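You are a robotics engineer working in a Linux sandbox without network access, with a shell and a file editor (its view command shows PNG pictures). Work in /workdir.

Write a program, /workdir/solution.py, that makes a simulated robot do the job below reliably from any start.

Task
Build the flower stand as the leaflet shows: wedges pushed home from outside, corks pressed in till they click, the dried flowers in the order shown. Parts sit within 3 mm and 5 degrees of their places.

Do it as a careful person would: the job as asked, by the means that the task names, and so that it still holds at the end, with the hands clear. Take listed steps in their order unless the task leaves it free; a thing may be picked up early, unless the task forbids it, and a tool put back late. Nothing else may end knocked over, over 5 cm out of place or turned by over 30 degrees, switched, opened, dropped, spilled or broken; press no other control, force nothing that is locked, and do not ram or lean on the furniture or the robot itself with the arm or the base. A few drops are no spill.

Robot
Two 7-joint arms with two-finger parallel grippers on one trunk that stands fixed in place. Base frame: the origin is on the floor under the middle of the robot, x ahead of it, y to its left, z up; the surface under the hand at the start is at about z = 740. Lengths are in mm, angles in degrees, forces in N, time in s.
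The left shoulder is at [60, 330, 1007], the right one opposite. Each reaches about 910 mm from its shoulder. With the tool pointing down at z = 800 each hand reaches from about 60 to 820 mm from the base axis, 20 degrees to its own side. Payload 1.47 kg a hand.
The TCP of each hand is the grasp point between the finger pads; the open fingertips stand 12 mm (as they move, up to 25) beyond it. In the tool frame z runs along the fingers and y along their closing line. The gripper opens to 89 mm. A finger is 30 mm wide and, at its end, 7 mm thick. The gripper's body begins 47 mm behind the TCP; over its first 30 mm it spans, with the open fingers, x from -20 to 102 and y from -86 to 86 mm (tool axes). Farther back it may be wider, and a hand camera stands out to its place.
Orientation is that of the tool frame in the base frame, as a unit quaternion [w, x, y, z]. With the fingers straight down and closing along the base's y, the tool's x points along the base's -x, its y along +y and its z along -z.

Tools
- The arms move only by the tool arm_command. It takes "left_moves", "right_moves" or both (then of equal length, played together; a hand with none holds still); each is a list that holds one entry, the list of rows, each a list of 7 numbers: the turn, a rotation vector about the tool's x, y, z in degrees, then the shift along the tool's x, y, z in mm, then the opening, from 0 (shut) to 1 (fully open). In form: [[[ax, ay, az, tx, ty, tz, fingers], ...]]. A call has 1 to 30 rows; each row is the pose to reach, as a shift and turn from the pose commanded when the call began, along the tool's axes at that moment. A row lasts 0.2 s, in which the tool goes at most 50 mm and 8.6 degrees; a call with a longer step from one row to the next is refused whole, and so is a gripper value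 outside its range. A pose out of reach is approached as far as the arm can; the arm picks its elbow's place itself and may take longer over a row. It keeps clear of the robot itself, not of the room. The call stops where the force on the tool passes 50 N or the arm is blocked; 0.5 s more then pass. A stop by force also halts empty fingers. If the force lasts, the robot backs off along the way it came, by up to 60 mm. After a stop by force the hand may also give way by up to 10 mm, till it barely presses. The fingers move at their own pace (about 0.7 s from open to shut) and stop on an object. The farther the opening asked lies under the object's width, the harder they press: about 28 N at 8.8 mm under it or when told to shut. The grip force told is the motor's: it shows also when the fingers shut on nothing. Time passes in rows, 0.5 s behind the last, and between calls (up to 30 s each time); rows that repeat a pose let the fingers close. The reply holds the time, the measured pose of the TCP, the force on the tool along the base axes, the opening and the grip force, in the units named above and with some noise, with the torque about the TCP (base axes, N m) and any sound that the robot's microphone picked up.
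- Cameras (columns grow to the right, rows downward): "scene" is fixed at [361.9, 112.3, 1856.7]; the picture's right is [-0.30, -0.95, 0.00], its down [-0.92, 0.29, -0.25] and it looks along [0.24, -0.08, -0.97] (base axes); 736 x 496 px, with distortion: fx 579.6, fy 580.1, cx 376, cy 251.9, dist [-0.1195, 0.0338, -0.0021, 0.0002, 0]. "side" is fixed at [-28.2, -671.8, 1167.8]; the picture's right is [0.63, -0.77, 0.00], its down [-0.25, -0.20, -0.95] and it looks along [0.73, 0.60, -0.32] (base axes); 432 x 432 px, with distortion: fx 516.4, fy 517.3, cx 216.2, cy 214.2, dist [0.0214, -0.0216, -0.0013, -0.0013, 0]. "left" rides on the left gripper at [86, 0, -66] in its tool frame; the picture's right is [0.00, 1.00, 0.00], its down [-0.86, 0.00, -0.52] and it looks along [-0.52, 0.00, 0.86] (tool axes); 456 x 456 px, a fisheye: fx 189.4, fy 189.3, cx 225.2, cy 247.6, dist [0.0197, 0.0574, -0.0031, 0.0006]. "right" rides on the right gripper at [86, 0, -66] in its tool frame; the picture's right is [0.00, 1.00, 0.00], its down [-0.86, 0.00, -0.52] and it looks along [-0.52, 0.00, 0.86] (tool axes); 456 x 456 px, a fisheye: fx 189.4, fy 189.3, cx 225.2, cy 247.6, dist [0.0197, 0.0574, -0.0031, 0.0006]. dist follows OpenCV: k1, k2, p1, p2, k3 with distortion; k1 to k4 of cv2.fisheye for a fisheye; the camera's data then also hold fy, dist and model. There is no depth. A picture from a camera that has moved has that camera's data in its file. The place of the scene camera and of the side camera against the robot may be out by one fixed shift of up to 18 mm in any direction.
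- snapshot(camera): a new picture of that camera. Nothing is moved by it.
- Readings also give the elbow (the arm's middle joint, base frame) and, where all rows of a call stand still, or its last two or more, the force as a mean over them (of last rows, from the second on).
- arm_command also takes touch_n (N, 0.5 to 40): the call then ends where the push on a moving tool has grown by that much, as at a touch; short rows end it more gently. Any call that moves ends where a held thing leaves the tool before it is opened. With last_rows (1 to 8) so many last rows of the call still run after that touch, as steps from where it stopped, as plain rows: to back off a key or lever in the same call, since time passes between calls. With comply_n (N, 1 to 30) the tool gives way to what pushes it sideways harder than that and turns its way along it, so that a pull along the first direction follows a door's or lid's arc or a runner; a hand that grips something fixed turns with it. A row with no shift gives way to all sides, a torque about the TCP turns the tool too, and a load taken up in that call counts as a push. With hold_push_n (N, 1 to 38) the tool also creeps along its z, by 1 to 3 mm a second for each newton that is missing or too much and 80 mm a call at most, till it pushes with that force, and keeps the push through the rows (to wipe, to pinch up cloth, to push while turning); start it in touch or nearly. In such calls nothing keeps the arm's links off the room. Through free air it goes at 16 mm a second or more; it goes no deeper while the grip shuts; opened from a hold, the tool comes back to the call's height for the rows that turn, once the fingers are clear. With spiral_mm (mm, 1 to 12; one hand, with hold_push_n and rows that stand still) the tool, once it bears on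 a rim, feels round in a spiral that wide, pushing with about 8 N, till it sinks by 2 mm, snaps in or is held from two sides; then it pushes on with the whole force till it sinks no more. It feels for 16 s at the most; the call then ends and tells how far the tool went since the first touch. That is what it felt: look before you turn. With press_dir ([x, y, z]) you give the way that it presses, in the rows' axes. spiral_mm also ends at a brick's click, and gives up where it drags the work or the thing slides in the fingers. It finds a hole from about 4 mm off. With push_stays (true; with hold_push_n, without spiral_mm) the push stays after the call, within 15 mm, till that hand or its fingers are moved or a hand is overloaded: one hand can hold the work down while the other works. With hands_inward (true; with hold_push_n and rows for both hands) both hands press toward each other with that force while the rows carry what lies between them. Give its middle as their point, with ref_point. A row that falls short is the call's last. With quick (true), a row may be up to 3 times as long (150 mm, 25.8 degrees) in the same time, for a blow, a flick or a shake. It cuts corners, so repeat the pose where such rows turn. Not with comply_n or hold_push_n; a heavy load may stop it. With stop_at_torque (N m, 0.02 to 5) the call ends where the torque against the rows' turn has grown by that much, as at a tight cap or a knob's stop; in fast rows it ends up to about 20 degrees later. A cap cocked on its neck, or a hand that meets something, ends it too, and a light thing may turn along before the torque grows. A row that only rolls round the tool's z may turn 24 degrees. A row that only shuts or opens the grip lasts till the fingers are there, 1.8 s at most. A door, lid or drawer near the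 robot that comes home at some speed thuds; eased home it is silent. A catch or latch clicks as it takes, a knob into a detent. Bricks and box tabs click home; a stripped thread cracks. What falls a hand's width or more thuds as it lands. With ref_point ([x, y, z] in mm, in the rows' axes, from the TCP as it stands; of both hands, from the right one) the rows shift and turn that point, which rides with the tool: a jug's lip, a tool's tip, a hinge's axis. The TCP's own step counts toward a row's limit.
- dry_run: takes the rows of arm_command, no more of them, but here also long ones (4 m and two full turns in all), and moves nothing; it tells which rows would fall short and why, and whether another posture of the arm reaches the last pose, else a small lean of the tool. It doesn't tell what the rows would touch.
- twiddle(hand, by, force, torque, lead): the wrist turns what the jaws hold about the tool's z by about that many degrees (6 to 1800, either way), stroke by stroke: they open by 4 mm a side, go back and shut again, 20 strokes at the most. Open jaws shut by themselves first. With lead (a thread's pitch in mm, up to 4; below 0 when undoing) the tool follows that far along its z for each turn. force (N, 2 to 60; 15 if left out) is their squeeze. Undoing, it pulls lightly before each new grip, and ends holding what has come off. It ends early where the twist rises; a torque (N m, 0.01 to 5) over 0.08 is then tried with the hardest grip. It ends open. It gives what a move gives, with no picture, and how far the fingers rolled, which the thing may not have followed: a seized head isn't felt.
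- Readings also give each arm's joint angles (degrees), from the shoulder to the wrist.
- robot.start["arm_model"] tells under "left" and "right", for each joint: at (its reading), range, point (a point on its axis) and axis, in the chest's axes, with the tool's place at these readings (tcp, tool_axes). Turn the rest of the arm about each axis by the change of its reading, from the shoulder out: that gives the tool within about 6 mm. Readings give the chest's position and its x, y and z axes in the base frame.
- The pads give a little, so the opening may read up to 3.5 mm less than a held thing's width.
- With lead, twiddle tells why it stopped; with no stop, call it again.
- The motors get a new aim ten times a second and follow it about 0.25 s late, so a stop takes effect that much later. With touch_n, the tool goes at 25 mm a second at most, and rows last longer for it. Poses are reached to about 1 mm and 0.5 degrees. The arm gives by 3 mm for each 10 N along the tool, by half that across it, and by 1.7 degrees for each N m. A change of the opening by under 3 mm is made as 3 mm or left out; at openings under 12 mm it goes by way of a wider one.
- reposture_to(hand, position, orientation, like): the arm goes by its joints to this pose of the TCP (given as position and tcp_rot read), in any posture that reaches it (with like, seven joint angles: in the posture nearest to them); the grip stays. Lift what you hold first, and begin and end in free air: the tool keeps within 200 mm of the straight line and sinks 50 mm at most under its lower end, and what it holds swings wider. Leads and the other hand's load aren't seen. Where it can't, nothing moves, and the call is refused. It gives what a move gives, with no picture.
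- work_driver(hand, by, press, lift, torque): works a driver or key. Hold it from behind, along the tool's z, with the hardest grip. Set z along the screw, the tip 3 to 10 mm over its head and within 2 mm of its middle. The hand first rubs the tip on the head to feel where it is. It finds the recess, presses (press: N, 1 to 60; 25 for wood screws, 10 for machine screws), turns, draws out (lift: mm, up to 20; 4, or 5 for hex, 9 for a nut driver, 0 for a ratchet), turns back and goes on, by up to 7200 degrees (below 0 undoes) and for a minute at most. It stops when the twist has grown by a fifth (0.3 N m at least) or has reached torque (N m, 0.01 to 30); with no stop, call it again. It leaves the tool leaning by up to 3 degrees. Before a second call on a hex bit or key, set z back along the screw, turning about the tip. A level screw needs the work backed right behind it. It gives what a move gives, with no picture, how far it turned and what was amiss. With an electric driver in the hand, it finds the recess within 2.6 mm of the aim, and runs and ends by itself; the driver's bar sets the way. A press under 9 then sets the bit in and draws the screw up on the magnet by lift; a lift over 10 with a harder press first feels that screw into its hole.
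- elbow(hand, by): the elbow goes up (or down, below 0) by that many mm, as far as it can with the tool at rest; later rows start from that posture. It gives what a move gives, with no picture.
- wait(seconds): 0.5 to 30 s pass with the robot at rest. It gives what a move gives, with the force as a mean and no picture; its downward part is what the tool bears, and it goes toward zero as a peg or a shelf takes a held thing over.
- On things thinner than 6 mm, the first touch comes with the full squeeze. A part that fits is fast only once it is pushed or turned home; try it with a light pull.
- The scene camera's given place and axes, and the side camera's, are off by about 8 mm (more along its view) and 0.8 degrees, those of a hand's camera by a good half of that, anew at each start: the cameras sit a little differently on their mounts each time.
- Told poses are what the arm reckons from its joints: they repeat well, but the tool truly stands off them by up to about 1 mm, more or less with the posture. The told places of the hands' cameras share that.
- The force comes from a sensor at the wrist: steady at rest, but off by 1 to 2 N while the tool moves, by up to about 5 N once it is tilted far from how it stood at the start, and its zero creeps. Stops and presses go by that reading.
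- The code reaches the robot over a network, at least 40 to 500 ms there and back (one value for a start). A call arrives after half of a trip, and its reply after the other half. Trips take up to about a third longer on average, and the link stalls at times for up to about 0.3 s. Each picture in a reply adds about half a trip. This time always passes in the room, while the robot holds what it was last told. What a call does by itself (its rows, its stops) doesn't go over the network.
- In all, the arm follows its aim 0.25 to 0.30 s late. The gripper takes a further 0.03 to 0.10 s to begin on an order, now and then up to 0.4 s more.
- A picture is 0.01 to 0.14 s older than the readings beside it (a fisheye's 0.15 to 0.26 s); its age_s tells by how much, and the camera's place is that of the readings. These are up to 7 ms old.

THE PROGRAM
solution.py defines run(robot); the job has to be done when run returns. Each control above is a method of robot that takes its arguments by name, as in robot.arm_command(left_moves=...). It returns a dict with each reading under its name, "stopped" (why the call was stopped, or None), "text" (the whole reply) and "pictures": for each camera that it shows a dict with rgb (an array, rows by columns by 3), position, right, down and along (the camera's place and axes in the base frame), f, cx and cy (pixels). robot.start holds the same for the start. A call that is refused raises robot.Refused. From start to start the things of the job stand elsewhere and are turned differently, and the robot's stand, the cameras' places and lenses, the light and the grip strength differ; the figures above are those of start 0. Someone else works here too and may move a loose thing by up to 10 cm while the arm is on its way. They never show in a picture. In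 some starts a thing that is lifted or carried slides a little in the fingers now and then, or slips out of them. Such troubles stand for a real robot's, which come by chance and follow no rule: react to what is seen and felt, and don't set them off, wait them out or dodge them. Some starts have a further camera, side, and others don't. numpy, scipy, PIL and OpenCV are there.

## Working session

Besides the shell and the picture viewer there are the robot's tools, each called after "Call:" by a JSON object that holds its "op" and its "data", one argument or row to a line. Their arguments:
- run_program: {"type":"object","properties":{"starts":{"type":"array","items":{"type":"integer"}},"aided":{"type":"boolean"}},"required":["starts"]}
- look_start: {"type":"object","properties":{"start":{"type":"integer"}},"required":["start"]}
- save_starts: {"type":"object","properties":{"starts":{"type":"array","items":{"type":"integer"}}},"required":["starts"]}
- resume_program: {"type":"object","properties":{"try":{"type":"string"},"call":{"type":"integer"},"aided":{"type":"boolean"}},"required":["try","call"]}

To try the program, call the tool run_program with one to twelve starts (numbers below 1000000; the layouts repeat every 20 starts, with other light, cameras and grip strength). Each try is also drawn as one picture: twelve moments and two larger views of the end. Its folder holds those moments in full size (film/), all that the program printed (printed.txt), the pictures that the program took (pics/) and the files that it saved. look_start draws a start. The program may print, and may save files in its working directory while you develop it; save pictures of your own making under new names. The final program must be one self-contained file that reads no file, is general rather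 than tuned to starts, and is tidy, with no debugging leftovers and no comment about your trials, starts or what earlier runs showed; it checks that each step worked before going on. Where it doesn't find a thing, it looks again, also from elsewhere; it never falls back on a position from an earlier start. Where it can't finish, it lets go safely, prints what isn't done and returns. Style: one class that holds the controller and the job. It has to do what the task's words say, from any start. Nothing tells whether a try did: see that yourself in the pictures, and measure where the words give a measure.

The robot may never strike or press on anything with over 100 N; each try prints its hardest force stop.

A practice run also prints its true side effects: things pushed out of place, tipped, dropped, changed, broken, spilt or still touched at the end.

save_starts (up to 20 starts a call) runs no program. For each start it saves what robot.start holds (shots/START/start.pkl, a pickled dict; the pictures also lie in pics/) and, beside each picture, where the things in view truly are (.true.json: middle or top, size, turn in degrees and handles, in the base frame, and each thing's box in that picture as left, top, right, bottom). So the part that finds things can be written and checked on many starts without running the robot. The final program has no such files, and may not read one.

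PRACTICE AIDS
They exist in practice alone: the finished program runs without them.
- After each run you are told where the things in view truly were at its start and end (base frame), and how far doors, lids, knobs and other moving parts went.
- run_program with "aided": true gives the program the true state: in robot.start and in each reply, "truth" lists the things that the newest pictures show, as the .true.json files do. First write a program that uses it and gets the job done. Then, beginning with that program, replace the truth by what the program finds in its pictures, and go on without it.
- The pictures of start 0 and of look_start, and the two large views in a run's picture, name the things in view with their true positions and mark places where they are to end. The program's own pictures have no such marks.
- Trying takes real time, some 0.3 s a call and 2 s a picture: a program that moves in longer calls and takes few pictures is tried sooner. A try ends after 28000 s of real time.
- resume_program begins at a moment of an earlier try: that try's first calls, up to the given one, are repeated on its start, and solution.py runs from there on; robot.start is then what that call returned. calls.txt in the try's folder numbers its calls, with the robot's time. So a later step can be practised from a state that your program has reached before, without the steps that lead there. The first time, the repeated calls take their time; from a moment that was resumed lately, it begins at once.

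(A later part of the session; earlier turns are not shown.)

```bash
cd /workdir; cat src/00_head.py src/10_build.py src/12_kit.py src/14_tint.py src/17_grasp.py src/25_init.py
```

```text
"""Builds the flower stand of the leaflet with a two-armed robot.

Lengths are in mm, angles in degrees and forces in N. A pose is a 4x4 matrix in the base frame.
"""
from functools import lru_cache
from types import SimpleNamespace as Record

import cv2
import numpy as np
from numpy.linalg import inv as inverse
from scipy.spatial import cKDTree
from scipy.spatial.transform import Rotation

HANDS = ('left', 'right')
X, Y, Z = np.eye(3)


# ---------------------------------------------------------------- geometry

def pose(position=(0, 0, 0), axes=np.eye(3)):
    result = np.eye(4)
    result[:3, :3], result[:3, 3] = axes, position
    return result


def shift(x=0.0, y=0.0, z=0.0):
    return pose((x, y, z))


def turn(axis, degrees):
    return pose(axes=cv2.Rodrigues(np.radians(degrees) * np.asarray(axis, float))[0])


def carry(a, points):
    return np.asarray(points) @ a[:3, :3].T + a[:3, 3]


def carry_all(poses, points):
    return points @ poses[:, :3, :3].transpose(0, 2, 1) + poses[:, None, :3, 3]


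def motions(shifts, turns):
    """A stack of poses from rows of shifts and of rotation vectors."""
    result = np.tile(np.eye(4), (len(shifts), 1, 1))
    result[:, :3, :3], result[:, :3, 3] = Rotation.from_rotvec(turns, degrees=True).as_matrix(), shifts
    return result


def about(point, motion):
    return pose(point) @ motion @ pose(-np.asarray(point))


def moved(a, by):
    return pose(a[:3, 3] + by, a[:3, :3])


def dot(a, b):
    return np.einsum('...i,...i->...', a, b)


def norm(v):
    return np.sqrt(dot(v, v))


def unit(v):
    return v / (norm(v)[..., None] + 1e-12)


def apart(a, b):
    return norm(a[:3, 3] - b[:3, 3])


def turn_between(a, b):
    """The rotation vector, in a's axes, that turns pose a into pose b."""
    return Rotation.from_matrix(a[:3, :3].T @ b[:3, :3]).as_rotvec(degrees=True)


def blend(a, b, share):
    return moved(a @ turn(turn_between(a, b), share), share * (b - a)[:3, 3])


def tip_onto(a, b):
    """The shortest turn that takes direction a to direction b."""
    axis = np.cross(a, b)
    return turn(unit(axis), np.degrees(np.arctan2(norm(axis), a @ b)))


def heading(v):
    return np.degrees(np.arctan2(v[1], v[0]))


def tool_pose(position, yaw, lean=0.0):
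    """Fingers down, the camera looking toward yaw; a lean swings the fingers that way."""
    return moved(turn(Z, yaw) @ turn(Y, 180 - lean), position)


def thin_out(poses):
    """As few of the poses after the first as leave each within one row's step of the one before."""
    kept = [poses[0]]
    for place, after in zip(poses[1:], poses[2:]):
        if apart(kept[-1], after) > 43 or norm(turn_between(kept[-1], after)) > 7.7:
            kept.append(place)
    return [*kept[1:], *poses[1:][-1:]]


def other_hand(hand):
    return HANDS[hand == 'left']


# ---------------------------------------------------------------- shapes

def oblong(size_x, size_y, z, x=0.0, y=0.0):
    return np.array([[x + i * size_x / 2, y + j * size_y / 2, z]
                     for i, j in ((-1, -1), (1, -1), (1, 1), (-1, 1))])


def circle(width, z, x=0.0, y=0.0):
    angles = np.linspace(0, 2 * np.pi, 24, endpoint=False)
    return np.c_[x + width / 2 * np.cos(angles), y + width / 2 * np.sin(angles), np.full(24, z)]


def scaled(ring, factor):
    return ring.mean(0) + factor * (ring - ring.mean(0))


def skin(rings):
    """The surface through the rings: its facets, and its outer edges.

    An edge holds its start, its end, and the normals and middles of the two facets that meet there.
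    """
    a = np.array(rings, float)
    b = np.roll(a, -1, 1)
    normals = unit(np.cross(b[1:] - a[:-1], a[1:] - b[:-1]))
    facets = np.stack([a[:-1], b[:-1], b[1:], a[1:]], 2)
    middles = facets.mean(2)
    around = np.stack([a[1:-1], b[1:-1], normals[:-1], normals[1:], middles[:-1], middles[1:]], 2)
    along = np.stack([a[:-1], a[1:], np.roll(normals, 1, 1), normals, np.roll(middles, 1, 1), middles], 2)
    edges = np.concatenate([around.reshape(-1, 6, 3), along.reshape(-1, 6, 3)])
    return Record(facets=facets.reshape(-1, 4, 3), edges=edges[dot(edges[:, 5] - edges[:, 4], edges[:, 2]) < -1e-3])


def body(*rings):
    return skin([scaled(rings[0], 0.01), *rings, scaled(rings[-1], 0.01)])


def turned(*profile):
    """A round body from pairs of width and height."""
    return body(*[circle(width, z) for width, z in profile])


def hole(ring, inward=-Z):
    rim = skin([scaled(ring, 1.8), ring, ring + 10 * inward]).edges
    return Record(facets=np.zeros((0, 4, 3)), edges=rim[np.abs(rim[:, 2] @ inward) > 0.9])


def block(size_x, size_y, bottom, top, x=0.0, y=0.0, round_off=False):
    """A box or an upright cylinder: its middle, its half sizes, and whether it is round."""
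    return [x, y, (bottom + top) / 2, size_x / 2, size_y / 2, (top - bottom) / 2, round_off]


def rod(width, bottom, top):
    return block(width, width, bottom, top, round_off=True)


def block_body(solid):
    x, y, z, half_x, half_y, half_z, _ = solid
    return body(*[oblong(2 * half_x, 2 * half_y, z + side * half_z, x, y) for side in (-1, 1)])


def surface(solids, spacing):
    """Points all over the faces of the blocks."""
    clouds = []
    for solid in np.array(solids, float):
        half = solid[3:6]
        ticks = [np.linspace(-1, 1, int(np.ceil(2 * size / spacing)) + 1) for size in half]
        for k in range(3):
            face = np.stack(np.meshgrid(*ticks[:k], [-1, 1], *ticks[k + 1:]), -1).reshape(-1, 3)
            if solid[6]:
                face[:, :2] /= np.maximum(1, norm(face[:, :2]))[:, None]
            clouds.append(solid[:3] + face * half)
    return np.unique(np.concatenate(clouds), axis=0)


def edge_samples(edges, spacing):
    counts = np.maximum(1, np.round(norm(edges[:, 1] - edges[:, 0]) / spacing)).astype(int)
    shares = np.concatenate([(np.arange(count) + 0.5) / count for count in counts])[:, None]
    edges = np.repeat(edges, counts, 0)
    tangents = unit(edges[:, 1] - edges[:, 0])
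    return Record(points=edges[:, 0] + shares * (edges[:, 1] - edges[:, 0]), tangents=tangents, normals=edges[:, 2:4],
                  widths=2 * norm(np.cross(edges[:, 4:] - edges[:, :1], tangents[:, None])),
                  smooth=dot(edges[:, 2], edges[:, 3]) > 0.85)


def face_samples(facets, count=240):
    """Points spread evenly over the facets, with normals as long as the area that each stands for."""
    normals = np.cross(facets[:, 2] - facets[:, 0], facets[:, 3] - facets[:, 1]) / 2
    areas, steps = np.cumsum(norm(normals)), np.arange(count) + 0.5
    chosen = np.searchsorted(areas, steps / count * areas[-1])
    u, v = (steps * 0.7549 % 1)[:, None], (steps * 0.5698 % 1)[:, None]
    a, b, c, d = facets[chosen].transpose(1, 0, 2)
    return Record(points=(a + u * (b - a)) * (1 - v) + (d + u * (c - d)) * v,
                  normals=unit(normals[chosen]) * areas[-1] / count)


def shape(colour, solids, bodies=None, holes=(), spacing=2.0, rests=(), order=1, levels=(0, 8)):
    """A thing's model: its edges and faces to see it by, and blocks for what it hides and touches.

    The rests are the ways in which it can lie other than upright, the levels the heights over the table at which it
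    may do so; order counts the turns about z after which it looks the same.
    """
    skins = [*(bodies or map(block_body, solids)), *holes]
    facets = np.concatenate([each.facets for each in skins])
    corners = np.unique(facets.reshape(-1, 3).round(2), axis=0)
    middle = (corners.min(0) + corners.max(0)) / 2
    span = norm(corners - middle).max()
    return Record(colour=colour, solids=np.array(solids, float), cloud=surface(solids, 2.0), corners=corners,
                  edges=edge_samples(np.concatenate([each.edges for each in skins]), spacing),
                  faces=face_samples(facets), middle=middle, span=span, radius=span,
                  rests=np.array([pose(), *rests]), levels=np.array(levels),
                  symmetries=np.array([turn(Z, 360 * k / order) for k in range(order)]))


def tube_walls(eyes, rays):
    """How many walls of a test tube each ray passes; eyes and rays are in the tube's frame."""
    flat = dot(rays[..., :2], rays[..., :2]) + 1e-9
    nearest = eyes - (dot(rays[..., :2], eyes[..., :2]) / flat)[..., None] * rays
    off_axis, under_mouth = norm(nearest[..., :2]), 92.5 - nearest[..., 2]
    rise = np.sqrt(np.maximum(12.5 ** 2 - off_axis ** 2, 0) / flat) * rays[..., 2]
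    off_axis = np.where(nearest[..., 2] > 12, off_axis, norm(np.cross(eyes - 12 * Z, rays)))
    return np.clip(13 - off_axis, 0, 1) * (np.clip(under_mouth - rise, 0, 1) + np.clip(under_mouth + rise, 0, 1))


def first_hit(solids, origin, rays, margin):
    """How far each ray goes before it meets one of the blocks, grown by margin."""
    result = np.full(len(rays), np.inf)
    steps = 1 / np.where(np.abs(rays.T) < 1e-6, 1e-6, rays.T)
    for solid in solids:
        start, half = origin - solid[:3], np.maximum(solid[3:6] + margin, 0.1)
        middle, span = -start[:, None] * steps, half[:, None] * np.abs(steps)
        enter, leave = (middle - span).max(0), (middle + span).min(0)
        if solid[6]:
            flat = rays[:, 0] ** 2 + rays[:, 1] ** 2 + 1e-12
            nearest = -rays[:, :2] @ start[:2] / flat
            chord = np.sqrt(np.maximum(nearest ** 2 + (half[0] ** 2 - start[:2] @ start[:2]) / flat, 0))
            enter, leave = np.maximum(enter, nearest - chord), np.minimum(leave, nearest + chord)
        result = np.where((0 < enter) & (enter < leave) & (enter < result), enter, result)
    return result


# ---------------------------------------------------------------- the kit

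TABLE, EDGE_TO_LEAFLET = 740.0, 450.0
POST_X, ROW_Y, TUBE_X = 104.0, 18.0, (-66.0, -22.0, 22.0, 66.0)
TRAY_Y = (-84.0, -28.0, 28.0, 84.0)
ON_FACE = [turn(X, 90), turn(X, -90)]


def rail_shape(colour, slot_width):
    holes = [hole(oblong(16.8, slot_width, 10, x)) for x in (-POST_X, POST_X)]
    holes += [hole(circle(25.4, 10, x)) for x in TUBE_X]
    return shape(colour, [block(244, 48, 0, 10)], holes=holes, spacing=4, order=2, levels=(0, 16))


def post_shape():
    profile = [(27, 0), (30, 1.5), (30, 16), (42, 16), (42, 36), (30, 36), (30, 71.5), (25, 74), (20, 74),
               (20, 105), (14, 108)]
    slot = np.array([[8, -3.4, 84], [8, 3.4, 84], [8, 3.4, 94.7], [8, -3.4, 94.7]])
    solids = [block(16, 30, 0, 72), block(16, 42, 16, 36), block(16, 20, 72, 106), block(16, 14, 106, 108)]
    return shape('oak', solids, [body(*[oblong(16, *ring) for ring in profile])],
                 [hole(slot, -X), hole(carry(turn(Z, 180), slot), X)], 2.5, [turn(Y, 90), turn(X, 90)], 2)


def wedge_shape():
    rings = [oblong(top, 6, x, -top / 2) for top, x in ((7, -24), (10, 0), (20, 0), (20, 14))]
    solids = [block(14, 6, 0, 20, x=7), block(24, 6, 0, 7, x=-12), block(12, 6, 7, 8.5, x=-6)]
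    return shape('walnut', solids, [body(*[carry(turn(Y, 90), ring) for ring in rings])], spacing=1.5,
                 rests=[*ON_FACE, turn(Y, 18), turn(Y, -18), turn(X, 180) @ turn(Y, -28)],
                 levels=(0, 8, 90))


def stem_shape(colour, length, width, head):
    """A dried flower of that length, with a head of that width and height."""
    angles = np.radians(np.linspace(-80, 80, 9))
    bloom = turned(*zip(width * np.cos(angles), length - head / 2 + head / 2 * np.sin(angles)))
    stalk = turned((3, 0), (3, length - head))
    stalk.facets = stalk.facets[:0]
    solids = [rod(3, 0, length - head), rod(0.55 * width, length - head + 1, length - 1),
              rod(0.9 * width, length - 0.7 * head, length - 0.3 * head)]
    lying = turn(Y, np.degrees(np.arccos((width - 3) / (2 * length - head))))
    model = shape(colour, solids, [bloom, stalk], spacing=4, rests=[lying], order=24)
    model.corners = np.r_[model.corners, circle(3, 0)]
    model.neck, model.radius = length - head, length
    return model


SHAPES = {
    'rail tray': shape('slate', [block(260, 240, 0, 8), *[block(45, 31.5, 8, 24.8, x, -80) for x in (-65, 65)],
                                 *[block(8, 140, 8, 16, x, 42.5) for x in (-44, 44)]], spacing=6, levels=[0]),
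    'parts tray': shape('slate', [block(260, 240, 0, 8), block(35, 202, 8, 20, -35), block(41, 208, 8, 39, 35),
                                  block(19, 188, 8, 47, 100), block(20, 71, 8, 13.5, -100),
                                  *[block(20, 52, 8, 13.5, -100, y) for y in (-82, 82)]], spacing=6, levels=[0],
                        holes=[hole(circle(width, z, x, y))
                               for width, z, x in ((19.5, 20, -35), (25.8, 39, 35)) for y in TRAY_Y]),
    'plinth': shape('oak', [block(244, 100, 0, 22)], spacing=4, levels=[0],
                    holes=[*[hole(oblong(16.3, 30.3, 22, x, ROW_Y)) for x in (-POST_X, POST_X)],
                           hole(oblong(57.6, 5, 22, 0, -38))]),
    'dark rail': rail_shape('walnut', 30.6),
    'pale rail': rail_shape('oak', 20.4),
    'post': post_shape(),
    'wedge': wedge_shape(),
    'tube': shape('glass', [rod(25, 7, 92), rod(18, 1, 7)], spacing=3, rests=[turn(Y, 90), turn(Y, 72)], order=24,
                  bodies=[turned((9, 0), (15.5, 1.2), (20.5, 3.8), (23.8, 7.3), (25, 11.5), (25, 92))]),
    'cork': shape('oak', [rod(28, 0, 11), rod(19, -10, 0)], [turned((17, -10), (21, -6), (21, 0), (28, 0), (28, 11))],
                  [hole(circle(12.3, 11))], 3, [turn(Y, tilt) for tilt in (62, 90, 180)], 24, (0, 8, 10)),
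    'lavender': stem_shape('purple', 164, 14.5, 44),
    'billy button': stem_shape('yellow', 143, 23.5, 24),
    'globe amaranth': stem_shape('crimson', 144, 20.5, 25),
    'bunny tail': stem_shape('cream', 156, 19.5, 36),
    'sign': shape('slate', [block(56, 4, 0, 30)], rests=ON_FACE[:1], order=2),
}
FLAT_THINGS = ('rail tray', 'parts tray', 'plinth')
LARGE_THINGS = ('plinth', 'pale rail', 'dark rail', 'rail tray', 'parts tray')
FLOWERS = ('lavender', 'billy button', 'globe amaranth', 'bunny tail')
KIT = (*LARGE_THINGS, 'post', 'post', *FLOWERS, *['tube'] * 4, *['cork'] * 4, 'wedge', 'wedge', 'sign')

# Poses that are easily taken for each other, and where things lie against others in the kit as it is laid out.
LOOK_ALIKES = {'plinth': [turn(Z, 180)], 'rail': [shift(-44), shift(44)], 'tray': [turn(Z, 90 * k) for k in (1, 2, 3)]}
LAID_OUT = {'dark rail': ('pale rail', [turn(Z, angle) @ shift(0, 85) for angle in (0, 180)]),
            'rail tray': ('dark rail', [turn(Z, angle) @ shift(0, -85, -16) for angle in (0, 180)]),
            'sign': ('parts tray', [shift(-100, 0, 8) @ turn(Z, -90)]),
            **{flower: ('parts tray', [shift(100, y, 8) for y in TRAY_Y]) for flower in FLOWERS}}


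# ---------------------------------------------------------------- colours

SHADES = np.array([[0.33, 0.34, 0.33], [1, -1, 0], [-0.5, -0.5, 1]], np.float32)
TINTS = np.array([[1, 0, -1], [-0.5, 1, -0.5], [0, 1, 0]], np.float32)


def above(limit, softness, warm=0.0, green=0.0, light=0.0):
    """A soft bound on a pixel's tints, which are logarithms measured against the table's colour."""
    return np.array([warm, green, light, -limit], np.float32) / softness


def below(limit, softness, **tints):
    return -above(limit, softness, **tints)


COLOURS = {
    'oak': [above(0.17, 0.07, warm=1), above(-0.025, 0.015, green=1, warm=-0.06), below(0.2, 0.04, green=1)],
    'walnut': [above(0.09, 0.05, warm=1), below(-0.017, 0.012, green=1, warm=-0.04), above(-0.18, 0.04, green=1),
               below(-0.1, 0.2, light=1)],
    'glass': [above(0.028, 0.015, green=1), above(0.035, 0.015, green=1, warm=-0.2), below(0.2, 0.04, green=1),
              above(-0.34, 0.05, warm=1)],
    'slate': [below(-0.075, 0.04, warm=1, light=0.03), below(0.035, 0.015, green=1), above(-0.06, 0.02, green=1)],
    'purple': [below(-0.13, 0.05, green=1), below(0.1, 0.1, warm=1)],
    'yellow': [above(0.22, 0.06, green=1), above(0.5, 0.1, warm=1)],
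    'crimson': [below(-0.2, 0.06, green=1), above(0.25, 0.1, warm=1)],
    'cream': [above(0.018, 0.01, green=1), above(0.01, 0.04, warm=1), below(0.3, 0.05, warm=1)],
}

# The stages of a fit: how many pixels far it looks for an edge, and whether by colour or else by shade.
FINE_STAGES = [(4, False), (3, False), (2, False), (1.5, False)]
STAGES = [(5, True), (3, True), (3, False), (2, False), (1.5, False)]
COLOUR_STAGES = [(reach, True) for reach, _ in STAGES]
SHADE_STAGES = [(8, False), (6, False), *FINE_STAGES]
OUTLINE_STAGES = [(reach, True) for reach in (20, 16, 12, 8, 5, 3, 2, 1.5)]
WIDE_STAGES = [(14, True), (12, True), (10, True), (7, True), *STAGES]


# ---------------------------------------------------------------- grasps and seats

def grasps(width, rows, frame=pose(), cost=0.0, plays=(10, 6)):
    """Ways to hold a thing, with the fingers closing along the frame's y and the camera on either side.

    A row holds the tool's tilt toward the frame's x, the x and z of a point on the fingertips' edge, how far the
    edge's middle lies from that point, and how far short of its seat the thing is let go; None where it can't be
    seated in this grasp. A play is how much wider than the thing the fingers open.
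    """
    return [Record(pose=frame @ shift(x, 0, z) @ turn(Y, 180 + tilt) @ shift(aside) @ turn(Z, side)
                   @ shift(z=-fingertip(width)), width=width, least=max(width - 2.5, width / 2),
                   opening=width + play, short=short, cost=cost + 1.5 * (play < plays[0]))
            for tilt, x, z, aside, short in rows for side in (0, 180) for play in plays]


def seen_from_below(options, cost):
    """The grasps, made dearer as far as they put the camera over the thing, from where it sees little of it."""
    return [Record(**{**vars(grasp), 'cost': grasp.cost + cost * max(0, grasp.pose[2, 0]) * (grasp.short is not None)})
            for grasp in options]


def stem_grasps(neck):
    """By the stalk, just under the head; the fingers stop above the cork, and the flower slides the rest."""
    rows = [(90, -10, neck - 2.5, -16, 136.5 - neck), (75, -9, neck - 5, -16, 138 - neck)]
    lying = [(90, -3.5, neck - 3, -16, 137 - neck), (90, -2, 85, 0, None), (90, -2, 50, 0, None)]
    return grasps(3, rows, plays=[13]) + grasps(3, lying, cost=3, plays=[13])


def leaning_grasps(flower):
    """Grasps all along the stalk of a lying flower, which keep the fingers off its head and off the table."""
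    slope = flower.rests[1][2, 2]
    rows = [(tilt, -0.3 - slope * z, z, -16 if tilt <= 90 else 16, None) for tilt in range(30, 151, 15)
            for z in np.arange(flower.neck - (33 - tilt / 3 if tilt <= 90 else 32), 10, -12)]
    return grasps(3, rows, cost=2, plays=[10])


ACROSS, BACK_ACROSS = turn(Z, -90), turn(Z, 90)
WEDGE_ENDS = [(90, -1.8, 1.5, 16, None), (90, -1.8, 0, 4, None), (90, -1.8, 12, -16, None)]
POST_GRASPS = (grasps(16, [(0, 0, 80, 0, 0), (15, 0, 82, 0, 0), (30, 0, 84, 0, 0)], ACROSS, plays=(14, 6))
               + grasps(20, [(0, 0, 80, 0, 0), (15, 0, 82, 0, 0), (30, 0, 86, 0, 0)], cost=0.5, plays=(14, 6))
               + grasps(20, [(30, -6.5, 88, -16, 0), (45, -6.5, 91, -16, 0), (60, -6.5, 100, -16, 0),
                             (90, -6.5, 108, -16, 0)], cost=1)
               + grasps(30, [(90, -6.5, 54, 0, None), (120, -6.5, 46, 16, None), (135, -6.5, 53, 16, None)], cost=1)
               + grasps(16, [(45, -8, 85, -16, 0), (90, -8, 55, 0, None)], ACROSS, cost=2, plays=[10]))
SIGN_GRASPS = (grasps(56, [(tilt, x, 12.5, 16, 0) for tilt, x in ((20, 10), (30, 4), (45, 2), (60, -3))], ACROSS)
               + grasps(56, [(55, -0.9, 28, -16, 4), (90, -1, 12.5, 16, 0)], ACROSS, cost=5, plays=[8])
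               + grasps(56, [(0, 0, 12.5, 0, None), (90, -1, 1.5, 16, None)], ACROSS, plays=[8]))
RAIL_GRASPS = (grasps(48, [(0, 0, -2, 0, 0), (15, 0, 0, 0, 0), (30, 0, 2, 0, 0)], plays=(12, 6))
               + grasps(48, [(0, 0, 1.5, 0, 0), (15, 0, 5.5, 0, 0)], cost=1, plays=(12, 6))
               + grasps(48, [(0, 26, -2, 0, 0), (0, 26, 1.5, 0, 0)], cost=1, plays=(12, 6)))
GRASPS = {
    'post': seen_from_below(POST_GRASPS, 18),
    'dark rail': RAIL_GRASPS,
    'pale rail': RAIL_GRASPS,
    'wedge': (grasps(6, [(0, -3, 7.5, -16, 7), (-15, 1.5, 4, -16, 7), (15, -3, 11, -16, 7)])
              + grasps(6, [(0, -3, 11, -16, 7), (-15, 1.5, 7, -16, 7), (-30, 6.5, 4, -16, 7), (-30, 6.5, 7, -16, 7),
                           (30, -3, 17.5, -16, 7)], cost=1.5, plays=[10])
              + grasps(6, [(0, 13, 7.5, 16, None), (-18, 0, 8, 0, None), (18, 0, 10, 0, None), (90, -4, 10, 0, None),
                           (150, 7, 13, 0, None)], cost=1, plays=[10])
              + [grasp for frame in (ACROSS, BACK_ACROSS) for grasp in
                 grasps(38, WEDGE_ENDS, shift(-5) @ frame, plays=(8, 5))
                 + grasps(20, [(90, -1.8, z, 0, None) for z in (0, -10, 10)], shift(7, 0, 10) @ frame @ turn(X, 90),
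                          cost=1, plays=[8])]),
    'tube': (grasps(25, [(0, 0, 72, 0, 0), (15, 0, 75, 0, 0), (30, 0, 76, 6, 0)])
             + grasps(25, [(30, -10.5, 81, -16, 5), (45, -10.5, 87, -16, 6), (60, -10.5, 92, -16, 6),
                           (90, -10.5, 99, -16, 3)], cost=1, plays=[7])
             + grasps(25, [(90, -8, 50, 0, None), (120, -10.5, 40, 16, None), (135, -10.5, 46, 16, None)], plays=[8])),
    'cork': (grasps(28, [(0, 0, 1.5, 0, 0), (15, 8, 1.5, 16, 0)])
             + grasps(28, [(0, 0, 4.5, 0, 0), (30, 4.5, 1.5, 16, 0), (30, 8.7, -2, 16, 0), (45, 5, -1.5, 16, 0),
                           (60, -2, 0.5, 16, 0), (45, 10.5, -11, 16, 0), (60, 3.5, -9, 16, 0), (75, -3, -7, 16, 0),
                           (90, -6, 5, 0, None), (180, 0, 9.5, 0, None), (135, 10.5, 9.5, -16, None),
                           (150, 14.5, 9.5, -16, None)], cost=1, plays=[8])),
    **{flower: stem_grasps(SHAPES[flower].neck) for flower in FLOWERS},
    'sign': seen_from_below(SIGN_GRASPS, 4),
}
NUDGE = 20.0
PINCHES = grasps(30, [(tilt, 0, 14, 0, 0) for tilt in (0, -15, 15, -30, 30)], shift(-1) @ ACROSS, plays=[28])
NUDGES = [grasp for opening in (56, 30) for side in (-1, 1) for grasp in
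          grasps(opening, [(tilt, 14 + NUDGE, 9, -15, 0) for tilt in (0, 15, 30)], shift(y=side * (opening / 2 + 4)),
                 plays=[0])]
PRESSES = grasps(0, [(0, 0, 11, 0, 0), (12, 8, 11, 16, 0), (25, 8, 11, 16, 0)], plays=[0])
DRAGS = [grasp for frame, width in ((pose(), 20), (turn(Z, 180), 20), (ACROSS, 16), (BACK_ACROSS, 16))
         for grasp in grasps(width, [(0, 0, 80, 0, 0), (15, 0, 82, 0, 0)], frame, plays=[12])
         + grasps(width, [(0, 0, 86, 0, 0), (15, 0, 90, 0, 0), (30, 0, 94, 0, 0)], frame, cost=3, plays=[12])]


def fitting(seats, into, entry, slack, parked, tries):
    """How a kind of part goes on the stand, and on the table.

    That is: its seats in the plinth's frame, the kind of part that takes it, from where it comes to its seat, the
    shifts and turns that it can make there, the ways in which it may be put down for a new grasp, and by what steps
    it is tried farther aside when it doesn't go in.
    """
    return Record(seats=seats, into=into, entry=np.array(entry, float), slack=slack, parked=parked,
                  asides=tries * np.array([(0, 0), (0, 0), (1, 0), (-1, 0), (0, 1), (0, -1), (2, 0), (-2, 0)]))


STEPS = {
    'post': fitting([shift(x, ROW_Y, 6) for x in (-POST_X, POST_X)], 'plinth', 26 * Z, (0.2, (0.5, 0.5, 0.7)),
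                    [pose(), turn(Y, 90)], 0.7),
    'dark rail': fitting([shift(0, ROW_Y, 42)], 'plinth', 82 * Z, (0.4, 0.15), [pose()], 0.65),
    'pale rail': fitting([shift(0, ROW_Y, 80)], 'plinth', 44 * Z, (0.5, 0.15), [pose()], 0.65),
    'wedge': fitting([shift(0, ROW_Y, 90.3) @ turn(Z, angle) @ shift(POST_X + 8) for angle in (0, 180)], 'post',
                     (34, 0, 2.1), ((3, 0.3, 0.5), 1.5), [turn(X, 8), turn(X, -8), pose(), *ON_FACE], 0.7),
    'tube': fitting([shift(x, ROW_Y, 22) for x in TUBE_X], 'pale rail', 78 * Z, (0.3, 0.3), [turn(Y, 90), pose()], 3),
    'cork': fitting([shift(x, ROW_Y, 114) for x in TUBE_X], 'tube', 19 * Z, (0.6, 1.0), [pose(), turn(Y, 90)], 1.5),
    **{flower: fitting([shift(x, ROW_Y, 25)], 'cork', 112 * Z, ((1.5, 1.5, 1), (2.5, 2.5, 0.1)),
                       SHAPES[flower].rests[1:], 5)
       for flower, x in zip(FLOWERS, TUBE_X)},
    'sign': fitting([shift(0, -38, 12)], 'plinth', 19 * Z, (0.5, (2, 0.2, 0.5)), [pose(), ON_FACE[0]], 0.8),
}
DETOUR = 14.0


class StandBuilder:
    """The controller of both arms, and the job. A RuntimeError stands for a setback from which it goes on."""

    def __init__(self, robot):
        self.robot, self.state, self.random = robot, robot.start, np.random.default_rng(0)
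        self.arms = {hand: self.read_arm(hand) for hand in HANDS}
        self.openings = dict.fromkeys(HANDS, WIDEST)
        self.mounts, self.rays, self.whites, self.edge, self.breadth = {}, {}, {}, 0.0, []
        self.things = [Record(kind=kind, shape=SHAPES[kind], pose=None, level=True, clear=False, last=None, was=None,
                              seat=None, short=0, home=False, misses=0) for kind in KIT]
        self.plinth, self.load, self.clicked, self.jolted = self.things[0], None, False, []
        self.sure, self.surveys, self.setbacks, self.giving_up = 0.4, 0, 0, False
```

```bash
cd /workdir; cat src/40_see.py src/45_find.py
```

```text
    # ------------------------------------------------------------ cameras

    def take_view(self, hand, picture):
        """A hand camera's picture, with the camera's pose as the calibrated mount gives it."""
        left, _, right = np.linalg.svd(np.c_[picture['right'], picture['down'], picture['along']])
        self.mounts.setdefault(hand, inverse(self.tool(hand)) @ pose(picture['position'], left @ right))
        rgb = cv2.GaussianBlur(picture['rgb'].astype(np.float32), (0, 0), 0.6)
        gripper = Record(pose=self.tool(hand), shape=gripper_shape(round(self.width(hand))))
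        view = Record(hand=hand, pose=gripper.pose @ self.mounts[hand], lens=picture, rgb=rgb, gripper=gripper,
                      shades=cv2.transform(rgb, SHADES) / np.percentile(rgb[60:280, 80:-80], 80), colours={})
        if hand not in self.rays:
            self.rays[hand] = self.pixel_rays(view)
        return view

    def pixel_rays(self, view):
        """The rays of every second pixel in the camera's axes; they are zero outside the picture's circle."""
        lens, (rows, columns) = view.lens, view.rgb.shape[:2]
        pixels = np.stack(np.meshgrid(np.arange(0.5, columns, 2), np.arange(0.5, rows, 2)), -1)
        flat = (pixels - (lens['cx'], lens['cy'])) / (lens['f'], lens['fy'])
        angles = np.linspace(0, 1.5, 300)
        angle = np.interp(norm(flat), angles * np.polyval([*lens['dist'][::-1], 1], angles ** 2), angles)[..., None]
        rays = np.concatenate([unit(flat) * np.sin(angle), np.cos(angle)], -1)
        return (rays * self.in_picture(view, pixels)[..., None]).astype(np.float32)

    @staticmethod
    def project(view, points):
        lens, camera = view.lens, view.pose.astype(points.dtype)
        local = (points - camera[:3, 3]) @ camera[:3, :3]
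        off_axis = np.sqrt(local[..., 0] ** 2 + local[..., 1] ** 2) + 1e-6
        angle = np.minimum(np.arctan2(off_axis, local[..., 2]), 1.5)
        (k1, k2, k3, k4), square = map(float, lens['dist']), angle * angle
        scale = angle * (1 + square * (k1 + square * (k2 + square * (k3 + square * k4)))) / off_axis
        return np.stack([lens['f'] * scale * local[..., 0] + lens['cx'],
                         lens['fy'] * scale * local[..., 1] + lens['cy']], -1).astype(np.float32)

    @staticmethod
    def in_picture(view, pixels):
        size = np.array(view.rgb.shape[1::-1])
        return ((norm(pixels - (view.lens['cx'], view.lens['cy'])) < 0.5 * size[0])
                & (pixels > 5).all(-1) & (pixels < size - 6).all(-1))

    @staticmethod
    def depth(eye, rays, things, margin):
        """How far each ray from the eye goes before it meets one of the things."""
        result = np.full(len(rays), np.inf)
        for thing in things:
            toward = carry(thing.pose, thing.shape.middle) - eye
            along = rays @ toward
            gap = toward @ toward - (thing.shape.radius + 4) ** 2
            near = gap < np.maximum(along, 0) ** 2
            if near.any():
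                result[near] = np.minimum(result[near], first_hit(
                    thing.shape.solids, carry(inverse(thing.pose), eye), rays[near] @ thing.pose[:3, :3], margin))
        return result

    def find_edge(self, views):
        """Measures how far ahead the table begins: there the views show a step in shade all along."""
        ahead = np.arange(300.0, 560)
        ground = np.stack(np.meshgrid(ahead, np.arange(-500.0, 500, 10), TABLE), -1)[:, :, 0]
        steps = counts = 0
        for view in views:
            pixels = self.project(view, ground)
            seen = self.in_picture(view, pixels) & (pixels[..., 1] < 290) & (norm(ground - view.pose[:3, 3]) < 450)
            shades, seen = sample(view.shades, pixels), seen[:, 8:] & seen[:, :-8]
            steps += (np.minimum(norm(shades[:, 8:] - shades[:, :-8]), 0.15) * seen).sum(0)
            counts += seen.sum(0)
        self.edge = ahead[4 + np.argmax(np.convolve(steps / (counts + 20), np.hanning(15), 'same'))]

    def balance_white(self, hand, views):
        """Takes the commonest bright colour that the camera saw on the table for neutral."""
        ground = np.meshgrid(self.edge + np.arange(30, 430, 8), np.arange(-600.0, 600, 8), TABLE)
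        ground = np.stack(ground, -1).reshape(-1, 3)
        colours = []
        for view in views:
            pixels = self.project(view, ground)
            column, row = pixels[self.in_picture(view, pixels) & (pixels[:, 1] < 290)].astype(int).T
            colours.append(view.rgb[row, column] + 1)
        colours = np.concatenate(colours)
        colours = colours[(colours[:, 1] > np.percentile(colours[:, 1], 40)) & (colours.max(1) < 250)]
        tints = np.log(colours) @ TINTS[:2].T
        alike = np.ones(len(tints), bool)
        for _ in range(4):
            alike = (np.abs(tints - np.median(tints[alike], 0)) < (0.1, 0.03)).all(1)
        self.whites[hand] = np.median(colours[alike], 0).astype(np.float32)

    def colour_map(self, view, colour):
        """How much each pixel speaks for (1) or against (-1) that colour."""
        if not view.colours:
            smooth = cv2.GaussianBlur(view.rgb, (0, 0), 0.7) / self.whites[view.hand]
            red, green, blue = cv2.split(np.log(smooth + 0.03))
            red = np.where(view.rgb[..., 0] > 248, np.maximum(red, green + np.minimum(green - blue, 0.2)), red)
            view.tints = cv2.transform(cv2.merge([red, green, blue]), TINTS)
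        if colour not in view.colours:
            bounds = cv2.split(cv2.transform(view.tints, np.array(COLOURS[colour])))
            votes = np.clip(np.minimum.reduce(bounds), -1, 1)
            view.colours[colour] = (votes + cv2.erode(votes, None)) / 2 if colour == 'oak' else votes
        return view.colours[colour]

    # ------------------------------------------------------------ fitting models to pictures

    def visible_edges(self, view, thing, others):
        """The edge samples of the thing that the view should show, and how far each can be trusted."""
        model, eye = thing.shape.edges, view.pose[:3, 3]
        rays = model.points - carry(inverse(thing.pose), eye)
        distance = norm(rays)
        rays = rays / distance[:, None]
        facing = -dot(model.normals, rays[:, None])
        wide = model.widths * facing * (view.lens['f'] / distance)[:, None]
        outline = (facing[:, 0] > 0) != (facing[:, 1] > 0)
        crease = ~model.smooth & (facing > 0).all(1)
        chosen = np.flatnonzero((outline | crease) & (np.abs(dot(rays, model.tangents)) < 0.95))
        chosen = chosen[self.in_picture(view, self.project(view, carry(thing.pose, model.points[chosen])))]
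        world = rays[chosen] @ thing.pose[:3, :3].T
        free = np.minimum(self.depth(eye, world, [thing, *others], -0.7), self.depth(eye, world, [view.gripper], 2.0))
        chosen = chosen[free > distance[chosen]]
        narrow = ~model.smooth & (np.where(outline, wide.max(1), wide.min(1)) < 3.5)
        trust = np.where(narrow, np.where(outline, 0.4, 0.15), 1.0)
        return Record(view=view, thing=thing, chosen=chosen, outline=outline[chosen], trust=trust[chosen])

    def measure_edges(self, edges, reach, by_colour):
        """Finds how many pixels each edge sample lies from the edge in the picture, and how clear that is."""
        view, model, place = edges.view, edges.thing.shape.edges, edges.thing.pose
        points, tangents = carry(place, model.points[edges.chosen]), model.tangents[edges.chosen] @ place[:3, :3].T
        rays = points - view.pose[:3, 3]
        across = unit(np.cross(rays, tangents))
        across *= np.sign(dot(across, model.normals[edges.chosen].sum(1) @ place[:3, :3].T))[:, None]
        pixel = norm(rays)[:, None] / view.lens['f']
        at = self.project(view, points)
        step = self.project(view, points + pixel * across) - at
        aside = 1.3 * unit(self.project(view, points + pixel * tangents) - at)
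        offsets = np.arange(-reach - 1.5, reach + 1.6, 0.5, dtype=np.float32)
        line = at[:, None] + offsets[:, None] * step[:, None]
        picture = self.colour_map(view, edges.thing.shape.colour) if by_colour else view.shades
        strips = [sample(picture, line + side * aside[:, None]) for side in (-1, 0, 1)]
        profile = sum(strips) / 3
        if by_colour:
            slope = np.maximum(profile[:, :-4] - profile[:, 4:], 0) * edges.outline[:, None] * 0.3
        else:
            slope = norm(profile[:, 4:] - profile[:, :-4])
        peaks = (slope[:, 1:-1] >= slope[:, :-2]) & (slope[:, 1:-1] > slope[:, 2:])
        best = 1 + np.argmax(peaks * np.sqrt(slope[:, 1:-1]) * np.exp(-(offsets[3:-3] / reach) ** 2), 1)
        rows = np.arange(len(best))
        before, top, after = (slope[rows, best + k] for k in (-1, 0, 1))
        edges.offset = offsets[best + 2] + 0.25 * np.clip((after - before) / (2 * top - before - after + 1e-6), -1, 1)
        slant = 0 if by_colour else norm((strips[2] - strips[0])[rows, best + 2])
        edges.clear = peaks[rows, best - 1] * top ** 2 / (top ** 2 + 2 * slant ** 2 + 0.05 ** 2)
        edges.points, edges.across = points, across / pixel

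    def fit(self, things, views, freedoms, stages, others=()):
        """Moves things and cameras, as far as the freedoms let them, till the models' edges lie on the pictures'.

        Returns the edge samples as last measured.
        """
        spread = np.concatenate([free.spread for free in freedoms])
        total, samples = np.zeros(len(spread)), []
        for number, (reach, by_colour) in enumerate(stages):
            if number % 2 == 0:
                samples = [self.visible_edges(view, thing, [each for each in (*things, *others) if each is not thing])
                           for view in views for thing in things]
                samples = [edges for edges in samples if len(edges.chosen)]
            if not samples:
                break
            for edges in samples:
                self.measure_edges(edges, reach, by_colour)
            slopes = np.concatenate([np.concatenate([self.edge_slopes(edges, free) for free in freedoms], 1)
                                     for edges in samples])
            offsets = np.concatenate([edges.offset for edges in samples])
            weights = np.concatenate([edges.clear * edges.trust for edges in samples])
            change = np.zeros(len(spread))
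            for scale in (reach, reach / 2, reach / 3, reach / 3):
                weighted = slopes.T * (weights / (1 + ((offsets - slopes @ change) / scale) ** 2) ** 2)
                change = np.linalg.solve(weighted @ slopes + np.diag(spread ** -2.0),
                                         weighted @ offsets - total / spread ** 2)
            total += change
            for edges, moves in zip(samples, np.split(slopes @ change, np.cumsum([len(e.chosen) for e in samples]))):
                edges.offset -= moves
            for free, twist in zip(freedoms, change.reshape(-1, 6)):
                motion = pose(twist[:3]) @ turn(twist[3:], 1)
                free.motion = free.motion @ motion
                for member in free.members:
                    frame = member.pose if free.frame is None else free.frame
                    member.pose = frame @ motion @ inverse(frame) @ member.pose
                if free.frame is not None:
                    free.frame = moved(free.frame, free.frame[:3, :3] @ twist[:3])
        return samples

    @staticmethod
    def agreement(samples, things):
        """The share of the things' edges that the pictures bear out."""
        samples = [edges for edges in samples if among(edges.thing, things)]
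        borne = sum(edges.trust @ (edges.clear * np.exp(-edges.offset ** 2)) for edges in samples)
        return borne / (sum(edges.trust.sum() for edges in samples) + 5)

    @staticmethod
    def edge_slopes(edges, free):
        """How many pixels the edge samples move for each mm and degree of a freedom."""
        for member, sign in ((edges.thing, 1), (edges.view, -1)):
            if among(member, free.members):
                frame = member.pose if free.frame is None else free.frame
                across = sign * edges.across @ frame[:3, :3]
                return np.c_[across, np.radians(np.cross(carry(inverse(frame), edges.points), across))]
        return np.zeros((len(edges.chosen), 6))

    def fill(self, thing, views):
        """By what share more of the thing's area in view shows its colour than not."""
        points, normals = carry(thing.pose, thing.shape.faces.points), thing.shape.faces.normals @ thing.pose[:3, :3].T
        gain = total = 0
        for view in views:
            eye, pixels = view.pose[:3, 3], self.project(view, points)
            rays = unit(points - eye)
            free = self.depth(eye, rays, [*self.known(thing), view.gripper], 0.5) > norm(points - eye) - 2
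            areas = np.maximum(-dot(normals, rays), 0) * free * self.in_picture(view, pixels)
            areas *= np.minimum(1, 250 / norm(points - eye)) ** 6
            gain += areas @ sample(self.colour_map(view, thing.shape.colour), pixels[None])[0]
            total += areas.sum()
        return gain / (total + norm(normals).sum() / 27)

    # ------------------------------------------------------------ searching pictures for things

    def cover(self, view, things, afresh=True):
        """Marks in the view how far away known things are, and which colour they account for."""
        eye, rays = view.pose[:3, 3], (self.rays[view.hand] @ view.pose[:3, :3].T).reshape(-1, 3)
        if afresh:
            to_table = (TABLE - eye[2]) / np.minimum(rays[:, 2], -1e-3)
            view.range = np.where(rays.any(1), self.depth(eye, rays, [view.gripper], 2.0), 0)
            beyond = eye[0] + to_table * rays[:, 0] < self.edge + 10
            view.accounted = {colour: beyond & (colour in ('oak', 'walnut', 'slate', 'cream')) for colour in COLOURS}
        for thing in things:
            depth = self.depth(eye, rays, [thing], 2.0)
            view.range = np.minimum(view.range, depth + 4)
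            view.accounted[thing.shape.colour] |= depth < np.inf

    def votes(self, view, colour, points):
        """Whether the view shows that colour at the points (1) or not (-1), and whether they are hidden from it."""
        rows, columns = view.rgb.shape[:2]
        pixels = self.project(view, points) + 0.5
        column = np.clip(pixels[..., 0], 0, columns - 1).astype(np.int32)
        row = np.clip(pixels[..., 1], 0, rows - 1).astype(np.int32)
        coarse = (row >> 1) * self.rays[view.hand].shape[1] + (column >> 1)
        distance = norm(points - view.pose[:3, 3].astype(points.dtype))
        seen, sharpness = view.range[coarse] > distance, np.minimum(1, 300 / distance) ** 4
        vote = self.colour_map(view, colour)[row, column]
        return sharpness * np.where(seen & ~(view.accounted[colour][coarse] & (vote > 0)), vote, 0), sharpness * ~seen

    def silhouette(self, model, poses, views, step=1):
        """For each pose, how much more of the thing's area shows its colour than not, and how much of it counts."""
        poses, (gain, counted) = poses.astype(np.float32), np.zeros((2, len(poses)))
        points = carry_all(poses, model.faces.points[::step].astype(np.float32))
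        normals = step * model.faces.normals[::step].astype(np.float32) @ poses[:, :3, :3].transpose(0, 2, 1)
        for view in views:
            areas = np.maximum(dot(normals, unit(view.pose[:3, 3].astype(np.float32) - points)), 0)
            vote, hidden = self.votes(view, model.colour, points)
            gain += dot(areas, vote - 0.1 * hidden)
            counted += dot(areas, np.abs(vote))
        return gain, counted

    def coloured_points(self, colour, views, points):
        """Those of the points at which the views agree on that colour."""
        votes = np.array([self.votes(view, colour, points)[0] for view in views])
        return points[votes.sum(0) > 0.3 * np.abs(votes).sum(0) + min(0.55, 0.25 * len(views))]

    def best_views(self, views, point, count):
        """The nearest views that have the point in the picture."""
        views = [view for view in views if self.in_picture(view, self.project(view, point))]
        return sorted(views, key=lambda view: norm(view.pose[:3, 3] - point))[:count]

    def guess_poses(self, kind, rest, seeds, count):
        """Random poses in that way of resting which put some point of the thing on one of the seeds."""
        model, random = SHAPES[kind], self.random
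        poses = motions(np.zeros((count, 3)), np.outer(random.uniform(0, 360, count), Z)) @ rest
        anchors = model.middle + 0.8 * (random.choice(model.faces.points, count) - model.middle)
        poses[:, :3, 3] = random.choice(seeds, count) - dot(poses[:, :3, :3], anchors[:, None])
        lowest = poses[:, 2, 3] + carry(rest, model.corners)[:, 2].min()
        level = TABLE + model.levels[np.abs(lowest[:, None] - TABLE - model.levels).argmin(1)]
        poses[:, 2, 3] += np.where((lowest < level + 10) | (kind in FLAT_THINGS), level - lowest, 0)
        return poses

    def sunk(self, kind, poses):
        """For each pose of a thing, how deep it would lie in the table or in the base of a tray."""
        corners = carry_all(poses, SHAPES[kind].corners)
        floor = np.full(corners.shape[:2], TABLE)
        for tray in self.known() * (kind not in LARGE_THINGS):
            if 'tray' in tray.kind:
                floor[(np.abs(carry(inverse(tray.pose), corners)[..., :2]) < (126, 116)).all(-1)] = TABLE + 8
        return np.maximum(0, (floor - corners[..., 2]).max(1))

    def climb(self, kind, poses, views, sizes, tilting):
        """Improves each pose by random steps of falling size, for the thing's silhouette to match the views."""
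        model, trials = SHAPES[kind], 20
        for size in sizes:
            steps = self.random.normal(size=(len(poses), trials, 6)) * self.random.random((len(poses), trials, 1))
            steps[:, 0] = steps[:, :trials // 2, 2:5] = 0
            steps = size * model.span * steps.reshape(-1, 6) * [1, 1, kind not in FLAT_THINGS, tilting, tilting, 1]
            tried = np.repeat(poses, trials, 0)
            middles = carry_all(tried, model.middle[None])[:, 0]
            tried[:, :3, 3] -= middles
            tried = motions(middles + steps[:, :3], steps[:, 3:] * 80 / model.span) @ tried
            tried[:, 2, 3] += self.sunk(kind, tried)
            gains = self.silhouette(model, tried, views, 2 if size > 0.1 else 1)[0].reshape(-1, trials)
            poses = tried[np.arange(len(poses)) * trials + gains.argmax(1)]
        order = np.argsort(-gains.max(1))
        return poses[order], gains.max(1)[order]

    @staticmethod
    def distinct(model, poses, share=0.5):
        """The poses without those that are much like an earlier one."""
        kept = []
        for place in poses:
            corners = carry_all(place @ model.symmetries, model.corners)
            if all(norm(corners - carry(other, model.corners)).max(1).min() > share * model.span for other in kept):
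                kept.append(place)
        return np.array(kept)

    def at_rest(self, kind, place, within):
        """The pose of rest on a level surface that is near this pose, if there is one."""
        model = SHAPES[kind]
        ups = (model.rests[:, None] @ model.symmetries)[..., 2, :3].reshape(-1, 3)
        if len(model.symmetries) > 2:
            ups = (model.rests @ turn(Z, 180 - heading(place[2])))[:, 2, :3]
        up = ups[np.argmax(ups @ place[2, :3])]
        if up @ place[2, :3] > np.cos(np.radians(6 + 150 / model.span)):
            place = about(carry(place, model.middle), tip_onto(place[:3, :3] @ up, Z)) @ place
            corners = carry(place, model.corners)
            gaps = TABLE + model.levels - corners[:, 2].min()
            if kind not in LARGE_THINGS and not any(
                    (np.abs(carry(inverse(thing.pose), corners)) < thing.shape.corners.max(0))[:, :2].all(1).any()
                    for thing in self.known() if thing.kind in LARGE_THINGS):
                gaps, within = gaps[:1], 2 * within
            place = moved(place, Z * gaps[np.abs(gaps).argmin()])
            if np.abs(gaps).min() < within and self.sunk(kind, place[None])[0] < 3:
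                return place
        return None

    def rate(self, thing, views, free, stages, others):
        """Fits a thing to the views, and notes how well its edges and its colour then agree with them."""
        thing.edges = self.agreement(self.fit([thing], views, [free], stages, others), [thing])
        gain, counted = self.silhouette(thing.shape, thing.pose[None], views)
        thing.fill = gain[0] / (counted[0] + 30)
        thing.score = (thing.edges + 0.3 * thing.fill + 0.07 * thing.level - 0.15 * (thing.pose[2, 2] < -0.5)
                       - 0.15 * (self.sunk(thing.kind, thing.pose[None])[0] > 4))
        return thing

    def try_pose(self, kind, place, level, views, others):
        """Fits a thing to the views from this pose, level or free to tilt."""
        thing = Record(kind=kind, shape=SHAPES[kind], pose=place, level=level)
        shifts, turns = ((4, 4, 0.1), (0.03, 0.03, 6)) if level else (3, 6)
        stages = WIDE_STAGES if kind in LARGE_THINGS else COLOUR_STAGES if kind == 'tube' else STAGES
        return self.rate(thing, views, freedom([thing], pose(self.middle(thing)), shifts, turns), stages, others)

    def along_stalk(self, model, place, views):
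        """The pose of a flower that lies with its head there, and its stalk where the views show a thin line."""
        head = (model.neck + model.radius) / 2 * Z
        poses = motions(np.tile(carry(place, head), (240, 1)), np.outer(np.arange(0, 360, 1.5), Z))
        poses = poses @ model.rests[1] @ pose(-head)
        line = carry_all(poses, np.outer(np.linspace(5, model.neck - 5, 25), Z))
        beside, ridges = 5 * poses[:, None, :3, 1], 0
        for view in views:
            left, middle, right = (sample(view.shades, self.project(view, line + side * beside)) for side in (-1, 0, 1))
            ridges += np.clip(dot(middle - left, middle - right), 0, 0.005).sum(1)
        return poses[np.argmax(ridges)]

    def lettering(self, place, views):
        """How much lighter a lying sign is near its top, where the lettering is, than at its foot."""
        top = np.array([(x, 2 * np.sign(place[2, 1]), z) for x in range(-12, 13, 2) for z in range(22, 27)])
        bands, lighter = carry(place, [top, top * (1, 1, -1) + 30 * Z]), 0
        for view in views:
            upper, lower = sample(view.shades, self.project(view, bands))[..., 0].mean(1)
            lighter += np.clip((upper - lower) / (upper + lower + 1e-6), -0.2, 0.2) / apart(view.pose, place) ** 2
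        return lighter

    def tint_mismatch(self, place, views, others):
        """How badly a tube at about this pose accounts for the green in the views, which grows with each glass wall."""
        middle, mismatch = carry(place, SHAPES['tube'].middle), 0
        grid = np.mgrid[-65:66:1.3, -19.5:20:1.3].reshape(2, -1).T
        for view in views:
            eye = view.pose[:3, 3]
            across = unit(np.cross(middle - eye, place[:3, 2]))
            points = middle + grid @ (unit(np.cross(across, middle - eye)), across)
            rays, pixels = unit(points - eye), self.project(view, points)
            bare = self.in_picture(view, pixels) & (self.depth(eye, rays, [*others, view.gripper], 1.5) == np.inf)
            if bare.sum() > 200:
                green = np.clip(sample(view.tints, pixels[None])[0, bare] @ (-0.15, 1, 0), -0.05, 0.15)
                poses = np.array([moved(place, along * place[:3, 2] + aside * across)
                                  for along in range(-5, 6) for aside in np.linspace(-1.5, 1.5, 5)])
                walls = tube_walls(carry_all(inverse(poses), eye[None]), rays[bare] @ poses[:, :3, :3])
                match = (unit(walls - walls.mean(1, keepdims=True)) @ unit(green - green.mean())).max()
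                mismatch += np.log(1 - match ** 2)
        return mismatch

    def right_way_round(self, thing, views, others):
        """A lying sign or a loose tube as it was found, or turned end over end if the views speak for that."""
        place, upright = thing.pose @ about(thing.shape.middle, turn(Y, 180)), thing.pose[2, 2] > 0.9
        if thing.kind == 'sign' and abs(place[2, 2]) < 0.7 and self.lettering(thing.pose, views) < 0:
            thing.pose = place
        if thing.kind == 'tube' and not (upright and thing.pose[2, 3] > TABLE + 4):
            as_found, turned_over = (self.tint_mismatch(way, views, others) for way in (thing.pose, place))
            self.log('tube ends %.2f' % (turned_over - as_found))  #DBG
            if turned_over + 0.25 * upright < as_found:
                return self.try_pose('tube', place, thing.level, views, others)
        return thing

    def best_fit(self, kind, seeds, views, others):
        """The pose in which a thing of that kind best accounts for the coloured points."""
        model, flat, poses = SHAPES[kind], kind in FLAT_THINGS, []
        for rest in model.rests:
            guesses = self.guess_poses(kind, rest, seeds, 300)
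            poses += list(guesses[np.argsort(-self.silhouette(model, guesses, views, 3)[0])[:4]])
        poses, gains = self.climb(kind, np.array(poses), views, (0.35, 0.25, 0.2, 0.12), False)
        poses = self.distinct(model, poses[gains >= gains[0] - 0.5 * abs(gains[0])])[:6]
        if kind in LARGE_THINGS:
            poses, gains = self.climb(kind, poses[:2], views, (0.25, 0.2, 0.15, 0.1, 0.1, 0.07, 0.05), False)
            place = self.at_rest(kind, poses[0], 12)
            fits = [self.try_pose(kind, poses[0] if place is None else place, place is not None, views, others)]
            fits += [self.try_pose(kind, fits[0].pose @ other, fits[0].level, views, others)
                     for other in LOOK_ALIKES[kind.split()[-1]]]
            if flat or max(thing.edges for thing in fits) > self.sure:
                return max(fits, key=lambda thing: thing.score)
        poses = self.distinct(model, [*poses, *[poses[0] @ about(model.middle, turn(axis, 180)) for axis in (X, Y, Z)]])
        poses, gains = self.climb(kind, poses, views, (0.2, 0.12, 0.08, 0.05), False)
        tilted, more = self.climb(kind, poses[:3], views, (0.25, 0.2, 0.15, 0.1, 0.07, 0.05), True)
        poses, gains, fits = np.r_[poses, tilted], np.r_[gains, more], []
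        places = list(self.distinct(model, poses[gains >= gains.max() - 0.25 * abs(gains.max())], 0.25)[:8])
        places += [thing.was for thing in self.of_kind(kind) if thing.pose is None and thing.was is not None
                   and norm(seeds - carry(thing.was, model.middle)).min() < model.span]
        if kind in FLOWERS:
            places.append(self.along_stalk(model, places[0], views))
        for place in places:
            fits.append(self.try_pose(kind, place, False, views, others))
            place = self.at_rest(kind, fits[-1].pose, 5)
            if place is not None:
                fits.append(self.try_pose(kind, place, True, views, others))
        return self.right_way_round(max(fits, key=lambda thing: thing.score), views, others)

    def search(self, kind, count, views, known, points):
        """Looks among the points for so many things of a kind that are none of the known things."""
        model, found, doubtful = SHAPES[kind], [], []
        seeds = self.coloured_points(model.colour, views, points)
        for _ in range(count + 4):
            if len(found) == count or len(seeds) < 2:
                break
            crowd = cKDTree(seeds).query_ball_point(seeds, model.span, return_length=True)
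            middle = seeds[np.argmax(crowd * np.interp(seeds[:, 0] - self.edge, (380, 460), (1, 0.1)))]
            near = norm(seeds - middle) < 1.2 * model.span
            chosen = self.best_views(views, middle.astype(float), 10 if kind in FLAT_THINGS else 6)
            thing = self.best_fit(kind, seeds[near], chosen, [*known, *found])
            self.log('search', kind, len(seeds), near.sum(), carry(thing.pose, model.middle).round(1), 'fill %.2f edges %.2f' % (thing.fill, thing.edges), thing.level)  #DBG
            if thing.fill > 0.3 and thing.edges > self.sure:
                found.append(thing)
                for view in views:
                    self.cover(view, [thing], afresh=False)
                seeds = self.coloured_points(model.colour, views, seeds)
            else:
                doubtful += [thing] * bool(thing.fill > 0 and thing.edges + 0.1 * thing.fill > 0.8 * self.sure)
                seeds = seeds[~near]
        for thing in sorted(doubtful, key=lambda each: -each.score):
            if len(found) < count and all(norm(self.middle(thing) - self.middle(each)) > model.span for each in found):
                found.append(thing)
                for view in views:
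                    self.cover(view, [thing], afresh=False)
        return found

    @staticmethod
    def middle(thing):
        return carry(thing.pose, thing.shape.middle)
```

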